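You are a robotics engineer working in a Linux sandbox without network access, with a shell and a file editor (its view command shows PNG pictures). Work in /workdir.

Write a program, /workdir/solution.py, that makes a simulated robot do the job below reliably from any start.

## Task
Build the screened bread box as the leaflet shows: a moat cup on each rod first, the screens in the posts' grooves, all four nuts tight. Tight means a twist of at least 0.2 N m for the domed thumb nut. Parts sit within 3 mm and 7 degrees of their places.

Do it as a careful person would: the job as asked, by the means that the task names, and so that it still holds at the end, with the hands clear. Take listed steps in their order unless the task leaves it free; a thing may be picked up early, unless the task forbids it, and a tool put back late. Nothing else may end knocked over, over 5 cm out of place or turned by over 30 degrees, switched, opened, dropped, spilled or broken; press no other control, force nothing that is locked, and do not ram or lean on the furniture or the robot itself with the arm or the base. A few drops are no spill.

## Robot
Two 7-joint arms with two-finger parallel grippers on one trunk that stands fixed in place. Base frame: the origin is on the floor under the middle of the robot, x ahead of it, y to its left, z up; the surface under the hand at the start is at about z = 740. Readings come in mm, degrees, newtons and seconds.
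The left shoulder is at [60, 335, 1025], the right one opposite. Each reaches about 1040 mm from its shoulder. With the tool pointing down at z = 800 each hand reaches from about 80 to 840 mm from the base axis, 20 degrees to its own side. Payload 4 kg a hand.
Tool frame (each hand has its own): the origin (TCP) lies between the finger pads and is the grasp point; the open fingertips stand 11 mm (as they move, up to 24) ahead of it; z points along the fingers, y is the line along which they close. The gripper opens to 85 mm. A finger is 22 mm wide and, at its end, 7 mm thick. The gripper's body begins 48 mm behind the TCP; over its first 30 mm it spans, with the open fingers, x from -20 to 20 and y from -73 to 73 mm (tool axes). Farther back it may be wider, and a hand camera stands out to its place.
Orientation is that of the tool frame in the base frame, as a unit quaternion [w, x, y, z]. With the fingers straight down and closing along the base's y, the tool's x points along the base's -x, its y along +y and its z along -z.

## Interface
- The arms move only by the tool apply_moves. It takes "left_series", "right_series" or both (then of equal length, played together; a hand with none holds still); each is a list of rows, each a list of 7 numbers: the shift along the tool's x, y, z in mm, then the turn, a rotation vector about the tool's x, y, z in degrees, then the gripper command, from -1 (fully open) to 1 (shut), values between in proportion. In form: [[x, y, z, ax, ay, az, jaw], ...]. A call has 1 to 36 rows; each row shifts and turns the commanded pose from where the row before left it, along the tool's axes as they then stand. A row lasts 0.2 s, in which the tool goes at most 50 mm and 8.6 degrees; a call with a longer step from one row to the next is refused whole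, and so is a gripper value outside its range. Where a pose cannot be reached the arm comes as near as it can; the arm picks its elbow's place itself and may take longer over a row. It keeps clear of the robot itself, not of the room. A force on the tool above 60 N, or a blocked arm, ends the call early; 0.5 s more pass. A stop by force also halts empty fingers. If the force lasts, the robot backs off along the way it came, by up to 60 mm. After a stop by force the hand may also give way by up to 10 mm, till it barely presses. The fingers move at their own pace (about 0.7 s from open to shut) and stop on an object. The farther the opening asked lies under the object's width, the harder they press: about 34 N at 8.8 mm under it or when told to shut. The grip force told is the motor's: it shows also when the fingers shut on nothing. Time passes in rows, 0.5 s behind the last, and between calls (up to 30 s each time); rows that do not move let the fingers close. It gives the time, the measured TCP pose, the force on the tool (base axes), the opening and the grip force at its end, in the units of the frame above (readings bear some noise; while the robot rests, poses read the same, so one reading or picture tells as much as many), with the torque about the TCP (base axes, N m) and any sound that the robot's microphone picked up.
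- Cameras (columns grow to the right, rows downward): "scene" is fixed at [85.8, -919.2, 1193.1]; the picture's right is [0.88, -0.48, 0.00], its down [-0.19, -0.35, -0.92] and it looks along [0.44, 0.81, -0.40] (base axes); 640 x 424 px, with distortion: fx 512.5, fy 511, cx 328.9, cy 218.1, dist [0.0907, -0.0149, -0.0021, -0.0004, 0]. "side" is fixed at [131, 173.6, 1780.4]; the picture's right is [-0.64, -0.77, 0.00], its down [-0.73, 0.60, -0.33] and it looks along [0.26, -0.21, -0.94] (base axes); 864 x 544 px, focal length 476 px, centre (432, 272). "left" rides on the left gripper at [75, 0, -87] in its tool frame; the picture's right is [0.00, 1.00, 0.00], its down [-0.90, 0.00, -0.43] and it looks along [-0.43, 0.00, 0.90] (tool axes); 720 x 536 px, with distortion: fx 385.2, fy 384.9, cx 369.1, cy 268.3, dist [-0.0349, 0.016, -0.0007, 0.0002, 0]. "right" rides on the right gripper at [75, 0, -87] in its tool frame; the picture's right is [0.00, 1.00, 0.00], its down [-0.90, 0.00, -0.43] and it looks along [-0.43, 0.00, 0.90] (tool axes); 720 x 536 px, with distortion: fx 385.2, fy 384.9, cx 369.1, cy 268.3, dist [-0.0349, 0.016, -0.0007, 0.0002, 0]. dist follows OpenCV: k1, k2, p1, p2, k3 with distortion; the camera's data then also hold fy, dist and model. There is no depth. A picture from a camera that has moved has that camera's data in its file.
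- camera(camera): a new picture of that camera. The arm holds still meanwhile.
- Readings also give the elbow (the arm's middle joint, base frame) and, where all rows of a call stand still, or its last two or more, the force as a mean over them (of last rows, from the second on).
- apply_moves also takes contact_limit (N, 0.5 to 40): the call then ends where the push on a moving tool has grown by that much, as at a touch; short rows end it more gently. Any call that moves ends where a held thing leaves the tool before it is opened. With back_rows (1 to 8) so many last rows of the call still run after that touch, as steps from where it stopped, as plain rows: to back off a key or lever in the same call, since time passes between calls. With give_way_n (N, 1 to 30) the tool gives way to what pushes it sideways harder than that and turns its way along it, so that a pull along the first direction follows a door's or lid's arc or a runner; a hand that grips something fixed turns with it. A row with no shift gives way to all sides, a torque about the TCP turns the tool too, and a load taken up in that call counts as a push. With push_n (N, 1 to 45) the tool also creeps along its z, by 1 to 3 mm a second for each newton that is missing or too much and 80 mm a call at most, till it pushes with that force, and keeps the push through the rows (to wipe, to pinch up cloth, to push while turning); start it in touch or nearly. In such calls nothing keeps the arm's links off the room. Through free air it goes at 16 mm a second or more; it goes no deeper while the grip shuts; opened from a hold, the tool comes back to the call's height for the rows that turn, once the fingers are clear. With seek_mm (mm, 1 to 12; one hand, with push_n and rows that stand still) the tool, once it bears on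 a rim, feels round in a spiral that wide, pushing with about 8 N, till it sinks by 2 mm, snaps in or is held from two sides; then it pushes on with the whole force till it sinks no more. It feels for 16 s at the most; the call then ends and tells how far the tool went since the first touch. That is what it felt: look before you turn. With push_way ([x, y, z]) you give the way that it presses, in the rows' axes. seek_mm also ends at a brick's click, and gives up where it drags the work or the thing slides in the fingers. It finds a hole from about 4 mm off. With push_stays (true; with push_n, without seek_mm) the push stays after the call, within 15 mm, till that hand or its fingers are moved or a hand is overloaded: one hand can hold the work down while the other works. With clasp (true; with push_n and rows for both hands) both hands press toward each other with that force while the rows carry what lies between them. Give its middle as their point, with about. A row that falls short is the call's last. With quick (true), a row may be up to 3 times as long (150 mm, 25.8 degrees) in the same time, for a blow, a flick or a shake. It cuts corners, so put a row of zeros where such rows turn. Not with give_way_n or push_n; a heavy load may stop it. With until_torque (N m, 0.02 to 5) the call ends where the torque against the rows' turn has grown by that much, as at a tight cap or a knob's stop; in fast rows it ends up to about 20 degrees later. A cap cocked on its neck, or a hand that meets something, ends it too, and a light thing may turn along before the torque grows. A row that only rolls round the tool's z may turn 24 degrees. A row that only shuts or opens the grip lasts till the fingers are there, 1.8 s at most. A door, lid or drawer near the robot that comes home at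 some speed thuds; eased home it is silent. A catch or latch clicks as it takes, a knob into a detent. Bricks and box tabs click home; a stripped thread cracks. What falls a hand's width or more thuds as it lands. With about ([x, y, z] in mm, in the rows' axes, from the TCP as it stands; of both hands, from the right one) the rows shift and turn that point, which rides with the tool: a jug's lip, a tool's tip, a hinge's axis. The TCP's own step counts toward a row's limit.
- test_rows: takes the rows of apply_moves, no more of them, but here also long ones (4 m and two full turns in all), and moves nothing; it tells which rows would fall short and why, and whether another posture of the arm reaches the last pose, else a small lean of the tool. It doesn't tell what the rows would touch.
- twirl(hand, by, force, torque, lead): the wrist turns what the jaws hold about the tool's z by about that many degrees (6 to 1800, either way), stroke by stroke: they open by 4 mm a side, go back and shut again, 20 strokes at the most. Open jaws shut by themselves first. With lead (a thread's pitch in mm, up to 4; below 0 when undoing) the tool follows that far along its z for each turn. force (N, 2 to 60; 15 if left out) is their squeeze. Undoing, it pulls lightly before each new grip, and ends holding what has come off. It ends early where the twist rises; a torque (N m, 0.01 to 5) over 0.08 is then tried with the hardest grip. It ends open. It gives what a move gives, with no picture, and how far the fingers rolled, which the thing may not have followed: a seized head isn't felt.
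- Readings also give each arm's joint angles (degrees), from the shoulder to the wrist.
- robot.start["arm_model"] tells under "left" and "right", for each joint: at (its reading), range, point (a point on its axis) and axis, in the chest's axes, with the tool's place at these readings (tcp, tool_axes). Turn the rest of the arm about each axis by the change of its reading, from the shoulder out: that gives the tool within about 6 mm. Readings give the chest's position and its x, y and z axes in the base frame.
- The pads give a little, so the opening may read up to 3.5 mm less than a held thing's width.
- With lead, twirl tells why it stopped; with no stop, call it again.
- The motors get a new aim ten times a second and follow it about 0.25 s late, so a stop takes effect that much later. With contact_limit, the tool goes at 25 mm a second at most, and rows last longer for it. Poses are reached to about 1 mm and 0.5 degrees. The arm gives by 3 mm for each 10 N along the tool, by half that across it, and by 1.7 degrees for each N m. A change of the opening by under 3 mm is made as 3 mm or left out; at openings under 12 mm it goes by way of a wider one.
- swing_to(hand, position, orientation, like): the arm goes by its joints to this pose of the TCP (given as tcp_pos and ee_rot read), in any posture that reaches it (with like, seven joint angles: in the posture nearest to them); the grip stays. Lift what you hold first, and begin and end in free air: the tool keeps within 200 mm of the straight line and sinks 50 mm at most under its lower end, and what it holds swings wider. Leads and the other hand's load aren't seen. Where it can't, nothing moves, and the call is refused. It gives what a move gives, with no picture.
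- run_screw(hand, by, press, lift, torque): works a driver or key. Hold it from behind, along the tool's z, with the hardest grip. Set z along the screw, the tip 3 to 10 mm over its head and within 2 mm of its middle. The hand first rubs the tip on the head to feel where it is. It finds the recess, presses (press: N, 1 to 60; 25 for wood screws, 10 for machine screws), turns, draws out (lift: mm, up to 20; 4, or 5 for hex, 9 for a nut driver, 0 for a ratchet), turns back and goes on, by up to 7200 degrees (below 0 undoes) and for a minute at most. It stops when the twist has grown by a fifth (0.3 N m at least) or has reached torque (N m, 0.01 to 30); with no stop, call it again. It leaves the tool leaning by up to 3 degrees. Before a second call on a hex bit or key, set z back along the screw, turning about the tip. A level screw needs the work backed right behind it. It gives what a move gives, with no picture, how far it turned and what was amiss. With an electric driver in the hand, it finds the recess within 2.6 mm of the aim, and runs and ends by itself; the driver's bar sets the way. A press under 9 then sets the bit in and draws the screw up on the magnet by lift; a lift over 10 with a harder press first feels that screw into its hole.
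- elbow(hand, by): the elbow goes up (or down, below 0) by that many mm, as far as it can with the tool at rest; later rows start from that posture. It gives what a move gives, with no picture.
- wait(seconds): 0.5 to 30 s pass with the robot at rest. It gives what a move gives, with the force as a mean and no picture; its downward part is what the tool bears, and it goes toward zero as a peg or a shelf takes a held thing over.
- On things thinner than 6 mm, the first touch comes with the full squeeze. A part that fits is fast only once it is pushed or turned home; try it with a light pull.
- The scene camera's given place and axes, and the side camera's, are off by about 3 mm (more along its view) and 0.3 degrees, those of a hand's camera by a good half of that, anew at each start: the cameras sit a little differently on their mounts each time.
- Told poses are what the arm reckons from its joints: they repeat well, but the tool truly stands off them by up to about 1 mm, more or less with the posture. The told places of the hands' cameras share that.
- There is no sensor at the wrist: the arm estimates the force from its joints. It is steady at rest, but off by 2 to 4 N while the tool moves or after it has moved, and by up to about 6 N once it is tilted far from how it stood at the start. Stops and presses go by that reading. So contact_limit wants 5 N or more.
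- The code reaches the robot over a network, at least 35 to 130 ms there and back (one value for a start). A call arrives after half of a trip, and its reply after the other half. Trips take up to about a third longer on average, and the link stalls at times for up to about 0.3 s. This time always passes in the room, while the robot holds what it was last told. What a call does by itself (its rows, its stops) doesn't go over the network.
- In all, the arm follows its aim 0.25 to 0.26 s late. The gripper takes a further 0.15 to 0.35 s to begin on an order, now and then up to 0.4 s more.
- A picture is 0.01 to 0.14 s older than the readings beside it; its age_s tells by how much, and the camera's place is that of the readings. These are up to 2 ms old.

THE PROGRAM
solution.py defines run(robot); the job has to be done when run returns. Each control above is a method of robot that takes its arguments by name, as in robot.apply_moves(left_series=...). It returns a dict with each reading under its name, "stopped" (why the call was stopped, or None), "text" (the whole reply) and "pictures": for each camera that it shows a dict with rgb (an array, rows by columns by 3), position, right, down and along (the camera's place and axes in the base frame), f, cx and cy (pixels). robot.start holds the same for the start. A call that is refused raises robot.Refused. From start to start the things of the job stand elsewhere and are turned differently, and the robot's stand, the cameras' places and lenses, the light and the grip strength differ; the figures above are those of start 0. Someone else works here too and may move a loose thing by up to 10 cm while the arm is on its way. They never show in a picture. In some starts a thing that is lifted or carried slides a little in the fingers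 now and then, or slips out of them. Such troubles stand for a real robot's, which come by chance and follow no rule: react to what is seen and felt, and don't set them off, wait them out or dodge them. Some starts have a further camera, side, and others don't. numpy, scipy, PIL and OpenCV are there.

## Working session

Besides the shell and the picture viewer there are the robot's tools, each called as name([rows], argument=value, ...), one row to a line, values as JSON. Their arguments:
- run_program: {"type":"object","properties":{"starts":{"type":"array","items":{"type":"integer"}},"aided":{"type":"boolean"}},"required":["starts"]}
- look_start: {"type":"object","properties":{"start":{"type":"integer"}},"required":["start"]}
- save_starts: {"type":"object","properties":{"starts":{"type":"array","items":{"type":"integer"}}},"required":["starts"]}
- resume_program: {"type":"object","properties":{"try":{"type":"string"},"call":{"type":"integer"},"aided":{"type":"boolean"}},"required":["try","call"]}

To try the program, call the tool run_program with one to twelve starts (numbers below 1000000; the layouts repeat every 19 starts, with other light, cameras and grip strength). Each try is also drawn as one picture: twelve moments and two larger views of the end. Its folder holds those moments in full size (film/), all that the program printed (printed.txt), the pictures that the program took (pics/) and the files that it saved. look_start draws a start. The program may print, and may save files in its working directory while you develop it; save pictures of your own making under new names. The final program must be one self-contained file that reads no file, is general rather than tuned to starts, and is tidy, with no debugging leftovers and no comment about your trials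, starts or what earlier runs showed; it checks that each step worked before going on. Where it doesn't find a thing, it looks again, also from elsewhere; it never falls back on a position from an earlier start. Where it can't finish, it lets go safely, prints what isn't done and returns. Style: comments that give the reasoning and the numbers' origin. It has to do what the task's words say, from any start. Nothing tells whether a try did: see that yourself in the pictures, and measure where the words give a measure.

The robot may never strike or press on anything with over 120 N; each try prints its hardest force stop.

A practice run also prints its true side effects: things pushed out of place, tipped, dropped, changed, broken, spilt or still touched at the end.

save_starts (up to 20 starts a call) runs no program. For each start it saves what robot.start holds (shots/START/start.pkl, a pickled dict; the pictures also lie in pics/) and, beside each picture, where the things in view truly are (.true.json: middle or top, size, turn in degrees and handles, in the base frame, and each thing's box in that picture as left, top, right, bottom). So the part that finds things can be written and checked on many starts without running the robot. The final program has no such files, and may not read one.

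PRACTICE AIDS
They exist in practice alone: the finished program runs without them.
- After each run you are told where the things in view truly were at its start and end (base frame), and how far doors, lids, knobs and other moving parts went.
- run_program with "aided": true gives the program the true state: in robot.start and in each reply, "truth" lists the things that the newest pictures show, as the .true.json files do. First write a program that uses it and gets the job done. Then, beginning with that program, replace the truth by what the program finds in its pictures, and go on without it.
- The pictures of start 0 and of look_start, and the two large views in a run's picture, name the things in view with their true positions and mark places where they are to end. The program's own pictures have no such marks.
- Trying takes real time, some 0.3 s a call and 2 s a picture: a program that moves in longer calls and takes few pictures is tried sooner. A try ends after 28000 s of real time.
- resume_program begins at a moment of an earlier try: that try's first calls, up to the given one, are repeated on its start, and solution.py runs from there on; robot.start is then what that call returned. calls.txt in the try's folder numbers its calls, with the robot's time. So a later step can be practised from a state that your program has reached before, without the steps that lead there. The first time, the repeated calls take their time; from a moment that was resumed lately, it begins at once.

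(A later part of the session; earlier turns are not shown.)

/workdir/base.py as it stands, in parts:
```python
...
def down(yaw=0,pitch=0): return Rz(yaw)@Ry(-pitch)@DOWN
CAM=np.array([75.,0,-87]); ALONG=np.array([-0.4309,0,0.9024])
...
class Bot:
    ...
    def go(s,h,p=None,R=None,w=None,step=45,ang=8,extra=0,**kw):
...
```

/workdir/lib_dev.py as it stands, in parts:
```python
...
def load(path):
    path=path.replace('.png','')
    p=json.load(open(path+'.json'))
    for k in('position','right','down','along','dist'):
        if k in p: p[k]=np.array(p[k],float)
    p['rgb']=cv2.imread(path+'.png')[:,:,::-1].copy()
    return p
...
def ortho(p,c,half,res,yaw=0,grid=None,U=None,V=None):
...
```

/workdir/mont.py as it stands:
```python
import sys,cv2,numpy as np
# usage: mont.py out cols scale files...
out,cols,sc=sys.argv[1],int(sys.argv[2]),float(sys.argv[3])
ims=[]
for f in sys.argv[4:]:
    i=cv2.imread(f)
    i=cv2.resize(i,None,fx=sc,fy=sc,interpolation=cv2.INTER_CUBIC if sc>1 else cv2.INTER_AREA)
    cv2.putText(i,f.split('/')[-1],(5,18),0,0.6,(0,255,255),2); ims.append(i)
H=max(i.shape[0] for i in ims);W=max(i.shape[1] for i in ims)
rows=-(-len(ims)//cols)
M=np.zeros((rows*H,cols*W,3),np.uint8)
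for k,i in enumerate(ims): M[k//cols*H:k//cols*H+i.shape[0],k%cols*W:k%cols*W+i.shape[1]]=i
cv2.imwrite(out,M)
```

run_program(starts=[0], aided=true)

```text
start 0: the program ran to its end; ended at 63 s after 42 calls; force stops 0; side effects: fs floor is still touched; picture: runs/006_start0/film.png
truly, at the start (base frame, mm): bread box plinth middle [510.0, -40.0, 831.0], turned -90.0 degrees; rimmed floor board middle [541.0, 231.0, 768.0], turned -94.0 degrees; green roof board middle [501.0, -295.0, 769.0], turned -81.0 degrees; moat cup middle [293.0, -211.0, 756.0], turned -91.0 degrees; grooved post middle [371.0, -141.0, 792.0], turned -62.0 degrees; moat cup middle [285.0, -281.0, 756.0], turned -95.0 degrees; grooved post middle [354.0, -276.0, 792.0], turned 65.0 degrees; moat cup middle [300.0, -391.0, 756.0], turned -90.0 degrees; grooved post middle [315.0, -335.0, 792.0], turned 7.0 degrees; moat cup middle [355.0, -477.0, 756.0], turned 70.0 degrees; grooved post middle [504.0, -446.0, 792.0], turned -178.0 degrees; long fly screen middle [383.0, 245.0, 798.0], turned -105.0 degrees; long fly screen middle [350.0, 254.0, 798.0], turned -105.0 degrees; short fly screen middle [317.0, 263.0, 798.0], turned -105.0 degrees; short fly screen middle [284.0, 271.0, 798.0], turned -105.0 degrees; domed thumb nut middle [348.0, -10.0, 750.0], turned -51.0 degrees
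truly, at the end (base frame, mm): bread box plinth middle [510.0, -40.0, 831.0], turned -90.0 degrees; rimmed floor board middle [540.0, 225.0, 940.0], turned -94.0 degrees; green roof board middle [501.0, -295.0, 769.0], turned -81.0 degrees; moat cup middle [293.0, -211.0, 756.0], turned -91.0 degrees; grooved post middle [371.0, -141.0, 792.0], turned -62.0 degrees; moat cup middle [285.0, -281.0, 756.0], turned -95.0 degrees; grooved post middle [354.0, -276.0, 792.0], turned 65.0 degrees; moat cup middle [300.0, -391.0, 756.0], turned -90.0 degrees; grooved post middle [315.0, -335.0, 792.0], turned 7.0 degrees; moat cup middle [355.0, -477.0, 756.0], turned 70.0 degrees; grooved post middle [504.0, -446.0, 792.0], turned -178.0 degrees; long fly screen middle [383.0, 245.0, 798.0], turned -105.0 degrees; long fly screen middle [350.0, 254.0, 798.0], turned -105.0 degrees; short fly screen middle [317.0, 263.0, 798.0], turned -105.0 degrees; short fly screen middle [284.0, 271.0, 798.0], turned -105.0 degrees; domed thumb nut middle [348.0, -10.0, 750.0], turned -51.0 degrees
1.0, 0.5, 0.6] w 85.1 J [-39, 42, -75, 101, 43, 72, 133]
r [ 470 -290  939] e [-0.4 -0.7 -0.1] [0. 0. 0.] F [-0.9, -1.0, -0.7] w 85.1 J [-39, 42, -75, 101, 43, 72, 133]
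r [ 470 -290  936] e [-0.3 -0.4 -0.4] [0. 0. 0.] F [0.0, -0.8, 0.7] w 85.1 J [-39, 42, -75, 101, 43, 72, 133]
r [ 400 -400 1000] e [-0.8  0.  -0.4] [ 0.11 -0.23  0.  ] F [-1.1, -0.9, -1.4] w 85.1 J [-69, 37, -92, 105, 38, 79, 149]
[[-0.99718513  0.03748936 -0.06493348]
 [ 0.07497873  0.49859257 -0.86358766]
 [-0.         -0.8660254  -0.5       ]]
l [ 500  400 1000] e [-0.5 -0.6  0.3] [-0.23 -0.11  0.  ] F [0.1, 0.8, 0.1] w 85.1 J [-37, 26, -42, 88, 18, 72, 172]
l [545 390 950] e [ 0.   0.8 -0.1] [-0.07 -0.24  0.21] F [-0.4, 0.9, 1.4] w 85.1 J [-60, 88, -99, 68, 31, 91, 170]
None 28.7
l [551.9 362.6 816.1] e [ 0.  -0.2  0.4] [-0.42 -0.19  0.05] F [1.3, 1.6, 1.2] w 35.5 J [-59, 101, -96, 71, 42, 85, 175]
l [551.2 354.  791.1] e [-0.1  0.1  0.4] [-0.32 -0.04  0.09] F [-0.6, 1.1, 1.9] w 35.5 J [-59, 103, -94, 72, 44, 83, 176]
l [549.3 328.1 776.1] e [-0.3 -0.5 -0.2] [-0.22 -0.04  0.09] F [1.1, 1.7, 0.7] w 35.5 J [-58, 105, -94, 75, 46, 79, 174]
    rimmed floor board [541.0, 231.0, 768.0] -94.0 0 [762.0, 775.0]
l [549.5 330.8 789.3] e [-0.2  0.4 -0. ] [0.1  0.08 0.17] F [0.7, 2.7, 0.0] w 31.4 J [-58, 107, -97, 72, 44, 83, 175]
    rimmed floor board [541.0, 228.0, 772.0] -94.0 4 [759.0, 786.0]
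l [549.6 332.1 798.9] e [-0.2 -0.  -0.3] [ 0.06 -0.04  0.1 ] F [-0.3, 2.2, -0.3] w 25.9 J [-57, 112, -103, 69, 44, 87, 175]
    rimmed floor board [540.0, 225.0, 777.0] -94.0 8 [756.0, 797.0]
l [549.6 332.4 807.2] e [-0.3 -0.1  0.1] [0.11 0.19 0.16] F [0.5, 1.9, -0.9] w 20.0 J [-56, 117, -110, 66, 45, 92, 175]
    rimmed floor board [540.0, 222.0, 781.0] -94.0 12 [753.0, 809.0]
l [549.6 333.1 803.8] e [-0.   0.4  0.2] [0.43 0.1  0.07] F [-0.1, 1.9, -0.4] w 12.9 J [-56, 117, -109, 66, 45, 92, 175]
    rimmed floor board [540.0, 222.0, 781.0] -94.0 12 [753.0, 809.0]
l [549.6 333.1 803.8] e [-0.   0.5  0.3] [0.43 0.1  0.07] F [-0.1, 2.1, -0.3] w 12.9 J [-56, 117, -109, 66, 45, 92, 175]
34.0
l [550.  338.2 858.5] e [ 0.3 -0.1 -0.1] [ 0.24 -0.09  0.  ] F [1.1, 3.5, -2.6] w 12.9 J [-55, 119, -114, 63, 37, 95, 175]
    rimmed floor board [540.0, 225.0, 859.0] -94.0 1 [852.0, 867.0]
l [550.  338.2 938.5] e [-0.2 -0.5  0.9] [ 0.24 -0.09  0.  ] F [1.0, 4.2, -2.1] w 12.9 J [-55, 114, -117, 68, 33, 92, 167]
[1.2, 4.3, -2.2] [-0.08, 0.18, -0.31] 12.9
    rimmed floor board [540.0, 225.0, 940.0] -94.0 1 [932.0, 948.0]
```

```bash
cd /workdir; R=$(ls -d runs/* | tail -1); cut -c1-130 $R/printed.txt | head -27; F=($(ls $R/pics/*.png | grep -v 000_)); python3 mont.py v1.png 4 0.68 ${F[@]:0:12}
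```

```text
r [ 470 -290  960] e [-0.5 -0.8 -0.3] [0. 0. 0.] F [0.2, 2.0, 0.2] w 85.1 J [-40, 41, -77, 99, 42, 75, 134]
r [ 470 -290  950] e [-0.5 -0.1 -0.2] [0. 0. 0.] F [-0.5, -0.1, -0.4] w 85.1 J [-40, 42, -76, 100, 42, 74, 133]
r [ 470 -290  945] e [-0.6 -0.3  0. ] [0. 0. 0.] F [-1.1, -0.7, -0.9] w 85.1 J [-40, 42, -76, 100, 43, 73, 133]
r [ 470 -290  942] e [-0.8 -0.4 -0.5] [0. 0. 0.] F [1.0, -0.4, -0.3] w 85.1 J [-40, 42, -76, 101, 43, 73, 133]
r [ 470 -290  939] e [-0.4 -0.4 -0.1] [0. 0. 0.] F [0.8, -0.8, 0.5] w 85.1 J [-39, 42, -76, 101, 43, 72, 133]
r [ 470 -290  936] e [-0.1 -0.1  0. ] [0. 0. 0.] F [-0.6, -0.5, 1.0] w 85.1 J [-39, 42, -75, 101, 44, 72, 132]
r [ 470 -290  960] e [-0.8 -1.1  0.5] [ 0.   -0.11  0.  ] F [-0.3, -0.1, -0.6] w 85.1 J [-40, 41, -77, 99, 41, 75, 134]
r [ 470 -290  950] e [-0.3 -0.7 -1. ] [0. 0. 0.] F [0.6, -0.1, 0.5] w 85.1 J [-40, 42, -76, 100, 42, 74, 134]
r [ 470 -290  945] e [-0.2 -0.9 -0.2] [0. 0. 0.] F [0.7, -0.6, -0.2] w 85.1 J [-40, 42, -76, 100, 43, 73, 133]
r [ 470 -290  942] e [ 0.  -1.2 -0.2] [0. 0. 0.] F [0.7, 0.3, -0.2] w 85.1 J [-40, 42, -76, 100, 43, 72, 133]
r [ 470 -290  939] e [ 0.1 -0.6  0.1] [0. 0. 0.] F [-0.2, -0.9, 1.2] w 85.1 J [-39, 42, -75, 101, 43, 72, 133]
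r [ 470 -290  936] e [-0.1 -0.7 -0.1] [0. 0. 0.] F [-0.8, -0.3, 0.3] w 85.1 J [-39, 42, -75, 101, 43, 72, 133]
r [ 470 -290  960] e [-0.4 -0.8  0.2] [ 0.   -0.11  0.  ] F [-0.5, 0.0, 0.3] w 85.1 J [-40, 41, -77, 99, 41, 75, 134]
r [ 470 -290  950] e [-0.7 -0.4 -0.3] [0. 0. 0.] F [0.3, -1.6, 0.3] w 85.1 J [-40, 41, -76, 100, 42, 73, 134]
r [ 470 -290  945] e [-0.6 -0.4 -0.4] [0. 0. 0.] F [0.0, -1.5, 0.7] w 85.1 J [-40, 42, -76, 100, 42, 73, 133]
r [ 470 -290  942] e [-0.5 -0.6 -0.1] [0. 0. 0.] F [-1.0, 0.5, 0.6] w 85.1 J [-39, 42, -75, 101, 43, 72, 133]
r [ 470 -290  939] e [-0.4 -0.7 -0.1] [0. 0. 0.] F [-0.9, -1.0, -0.7] w 85.1 J [-39, 42, -75, 101, 43, 72, 133]
r [ 470 -290  936] e [-0.3 -0.4 -0.4] [0. 0. 0.] F [0.0, -0.8, 0.7] w 85.1 J [-39, 42, -75, 101, 43, 72, 133]
r [ 400 -400 1000] e [-0.8  0.  -0.4] [ 0.11 -0.23  0.  ] F [-1.1, -0.9, -1.4] w 85.1 J [-69, 37, -92, 105, 38, 79, 149]
[[-0.99718513  0.03748936 -0.06493348]
 [ 0.07497873  0.49859257 -0.86358766]
 [-0.         -0.8660254  -0.5       ]]
l [ 500  400 1000] e [-0.5 -0.6  0.3] [-0.23 -0.11  0.  ] F [0.1, 0.8, 0.1] w 85.1 J [-37, 26, -42, 88, 18, 72, 172]
l [545 390 950] e [ 0.   0.8 -0.1] [-0.07 -0.24  0.21] F [-0.4, 0.9, 1.4] w 85.1 J [-60, 88, -99, 68, 31, 91, 170]
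None 28.7
l [551.9 362.6 816.1] e [ 0.  -0.2  0.4] [-0.42 -0.19  0.05] F [1.3, 1.6, 1.2] w 35.5 J [-59, 101, -96, 71, 42, 85, 175]
l [551.2 354.  791.1] e [-0.1  0.1  0.4] [-0.32 -0.04  0.09] F [-0.6, 1.1, 1.9] w 35.5 J [-59, 103, -94, 72, 44, 83, 176]
```

View /workdir/v1.png

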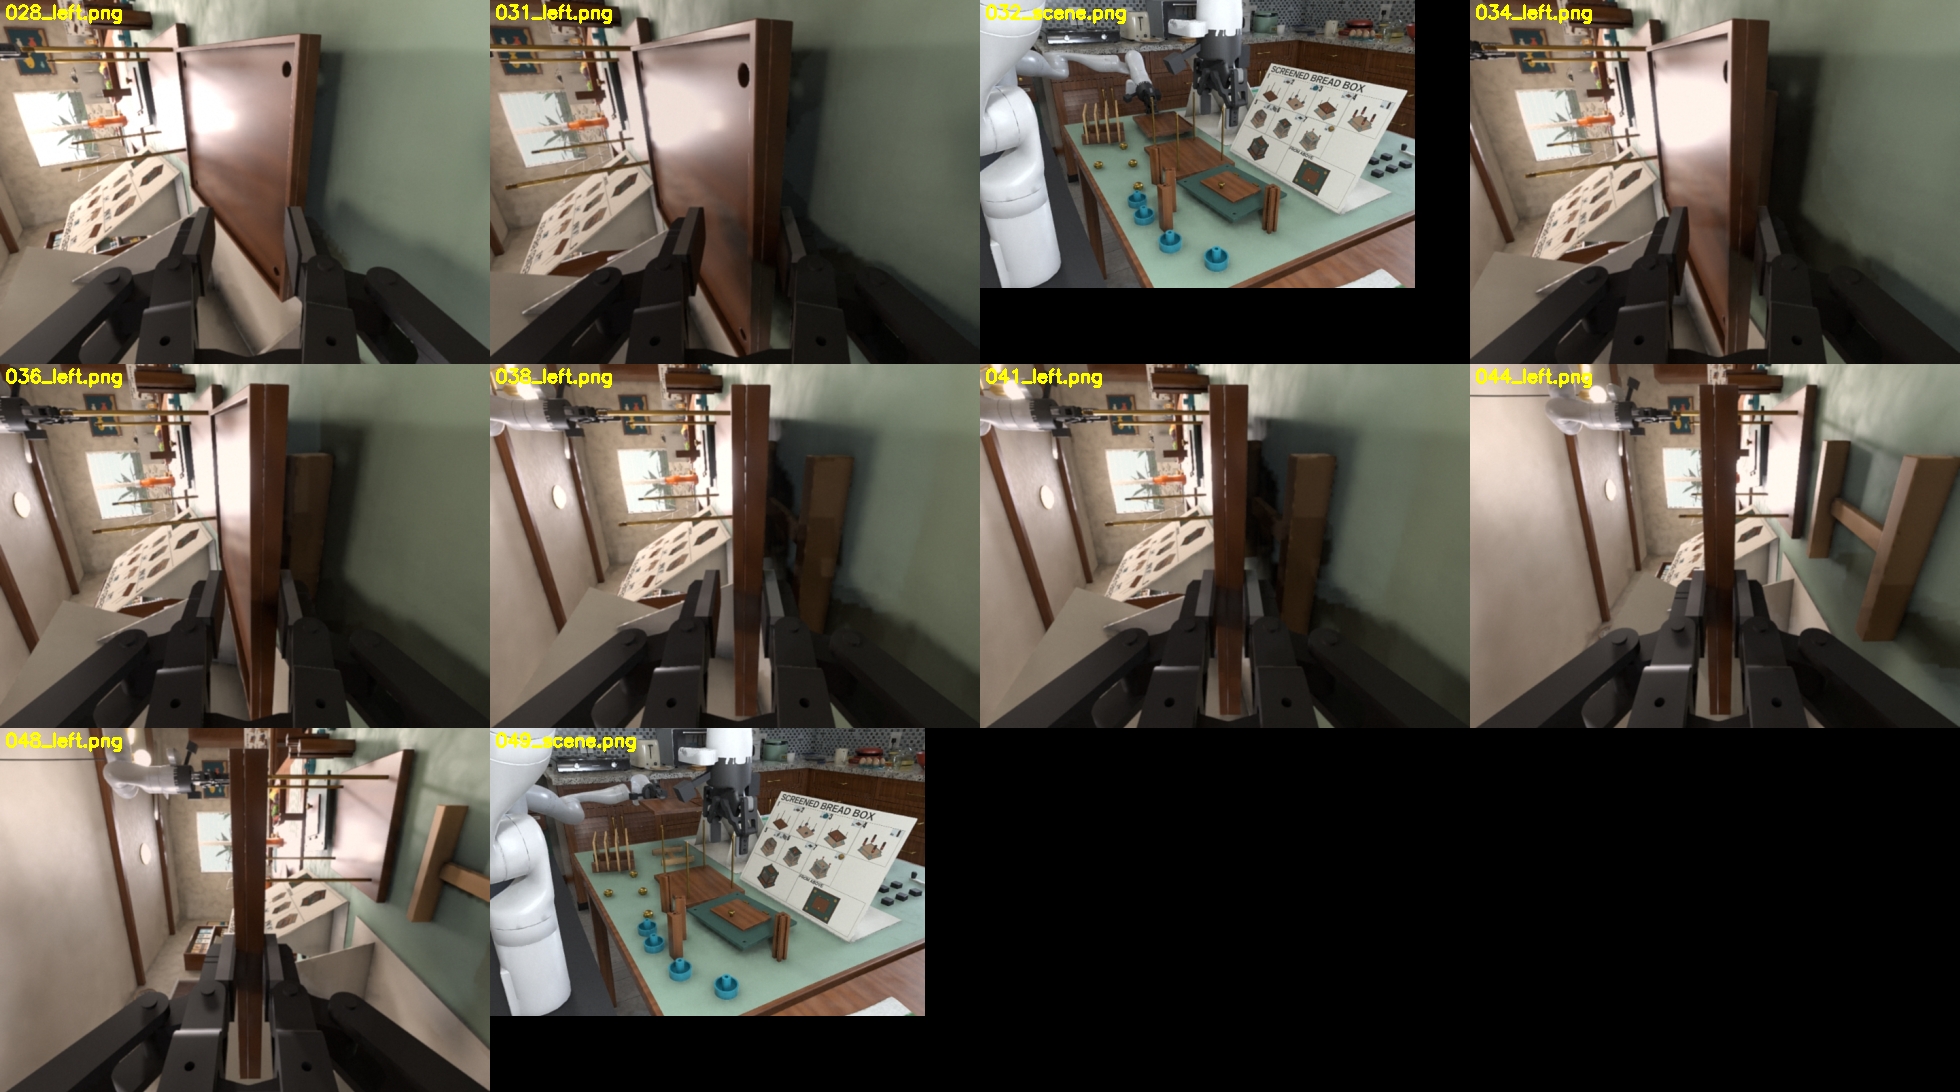

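```bash
cd /workdir; cat >> lib_dev.py <<'E'
def ray(p,uv):
    K=np.array([[p['f'],0,p['cx']],[0,p.get('fy',p['f']),p['cy']],[0,0,1]])
    x,y=cv2.undistortPoints(np.array([[uv]],float),K,np.array(p.get('dist',[0]*5),float))[0,0]
    d=x*p['right']+y*p['down']+p['along']; return d/np.linalg.norm(d)
def onz(p,uv,z):
    d=ray(p,uv); return p['position']+d*(z-p['position'][2])/d[2]
def tri(*obs):
    A=np.zeros((3,3));b=np.zeros(3)
    for p,uv in obs:
        d=ray(p,uv);M=np.eye(3)-np.outer(d,d);A+=M;b+=M@p['position']
    return np.linalg.solve(A,b)
E
python3 -c "
from lib_dev import *
np.set_printoptions(precision=1,suppress=True)
sc=load('shots/0/pics/000_scene'); sd=load('shots/0/pics/000_side')
print('leaflet top L',tri((sc,(429,94)),(sd,(303,81))))
print('leaflet bot L',onz(sc,(368,220),740),'bot R',onz(sc,(509,315),740))
print('stand top R',tri((sc,(368,96)),(sd,(310,143))))
l=load('runs/006_start0/pics/044_left')
for uv in [(520,113),(558,116),(500,285),(640,137),(712,140),(580,405),(620,408)]: print(uv,onz(l,uv,762))
a=cv2.resize(cv2.imread('shots/0/pics/000_side.png')[0:330,100:560],None,fx=2,fy=2,interpolation=cv2.INTER_CUBIC)
b=ortho(l,[541,231,762],(110,110),3,-94,10)
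l=load('runs/003_start0/pics/038_left')
c=ortho(l,[333,258,770],(110,110),3,-105,10)
l=load('runs/003_start0/pics/035_left')
d=ortho(l,[333,258,850],(110,110),3,-105,10)
l=load('runs/004_start0/pics/035_left')
aa=np.radians(-105)
e=ortho(l,[386,244,800],(110,110),3,-105,10,U=[np.cos(aa),np.sin(aa),0],V=[0,0,-1])
M=np.zeros((1322,1983,3),np.uint8); M[:660,:920]=a; M[:661,1000:1661]=b; M[661:,:661]=c; M[661:,661:1322]=d; M[661:,1322:]=e
cv2.imwrite('v1.png',M)
"
```

```text
leaflet top L [ 805.1  -54.  1009.4]
leaflet bot L [658.9 -46.7 740. ] bot R [ 650.6 -460.1  740. ]
stand top R [ 690.6   12.6 1000.7]
(520, 113) [476.6 167.9 762. ]
(558, 116) [478.8 221.4 762. ]
(500, 285) [594.6 171.6 762. ]
(640, 137) [486.3 287.7 762. ]
(712, 140) [485.9 318.2 762. ]
(580, 405) [602.6 290.7 762. ]
(620, 408) [584.2 313.7 762. ]
```

View /workdir/v1.png

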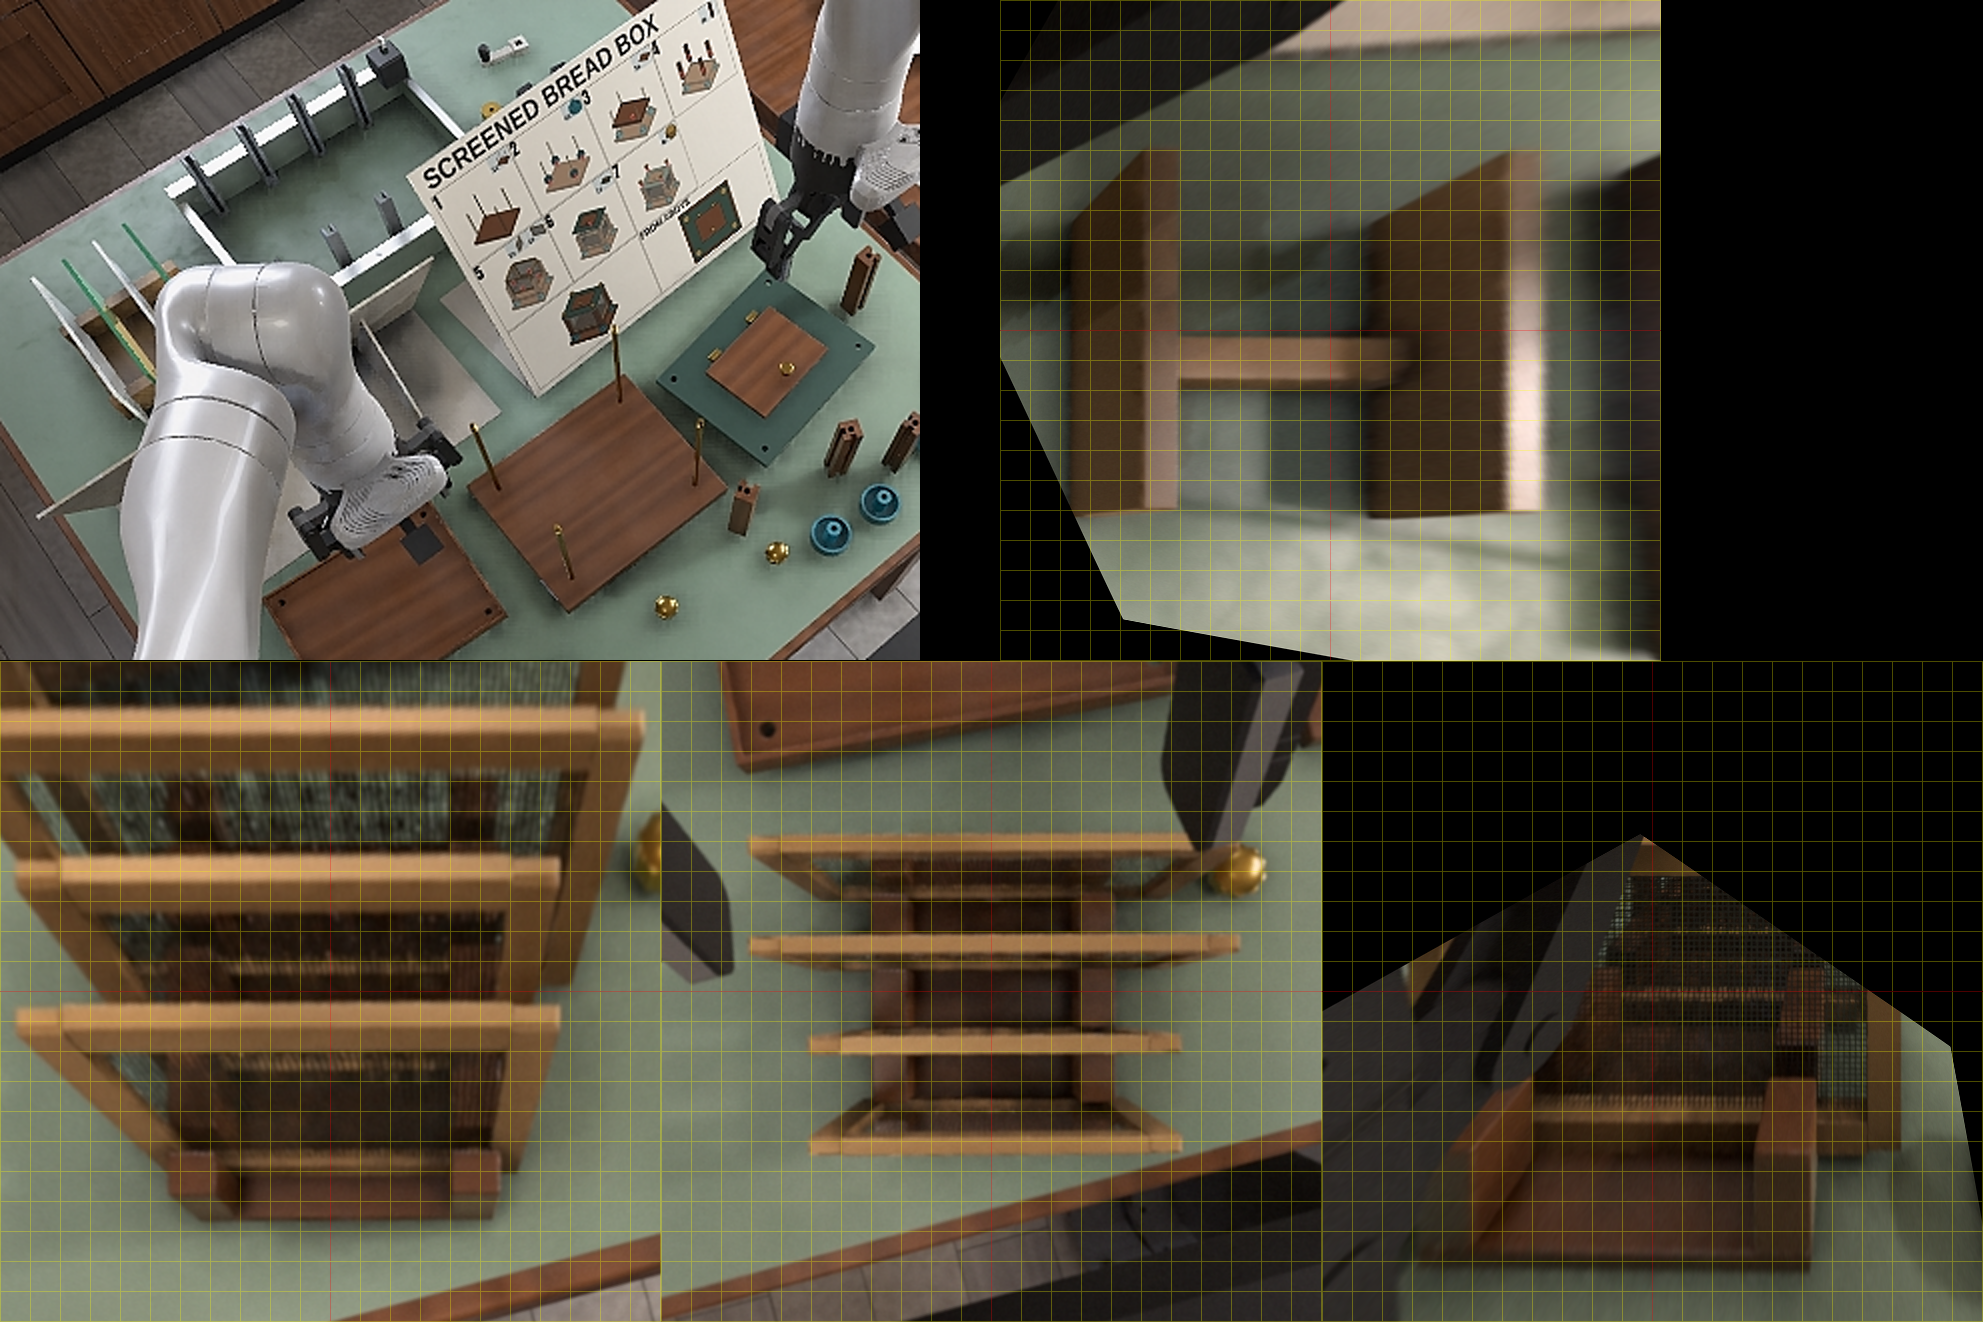

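```bash
cd /workdir; cat > rec.py <<'E'

# ---- development recorder (not part of the final program) ----
import pickle as _pk
class _Rec:
    def __init__(s,r):
        s._r=r; s.start=r.start; s.Refused=r.Refused; s.log=[('start',{},s._slim(r.start))]
    def _slim(s,d):
        d=dict(d); d['pictures']={c:{k:v for k,v in p.items() if k!='rgb'} for c,p in d.get('pictures',{}).items()}; return d
    def __getattr__(s,n):
        f=getattr(s._r,n)
        def g(*a,**k):
            try: r=f(*a,**k)
            except s.Refused as e:
                s.log.append((n,k,{'refused':str(e)})); raise
            s.log.append((n,k,s._slim(r))); return r
        return g
_run=run
def run(robot):
    r=_Rec(robot)
    try: _run(r)
    finally: _pk.dump(r.log,open('log.pkl','wb'))
E
cat base.py > solution.py; cat >> solution.py <<'E'
def run(robot):
    b=Bot(robot)
    def view(h,c,yaw,pitch):
        R=down(yaw,pitch); b.go(h,np.array(c,float)-R@CAM,R); robot.camera(camera=h)
    b.go('right',[400,-480,1080]); b.go('left',[400,400,1080])
    for h,s in (('left',1),('right',-1)):
        view(h,[400,s*330,1150],0,-10)
        view(h,[400,s*60,1150],0,-10)
        view(h,[450,s*20,1120],s*80,0)
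        view(h,[560,s*60,1160],s*170,-25)
        view(h,[560,s*330,1160],s*180,-25)
        view(h,[500,s*400,1120],s*260,0)
        b.go(h,[400,s*450,1080],down(s*180))
E
cat rec.py >> solution.py
```

```text
(no output)
```

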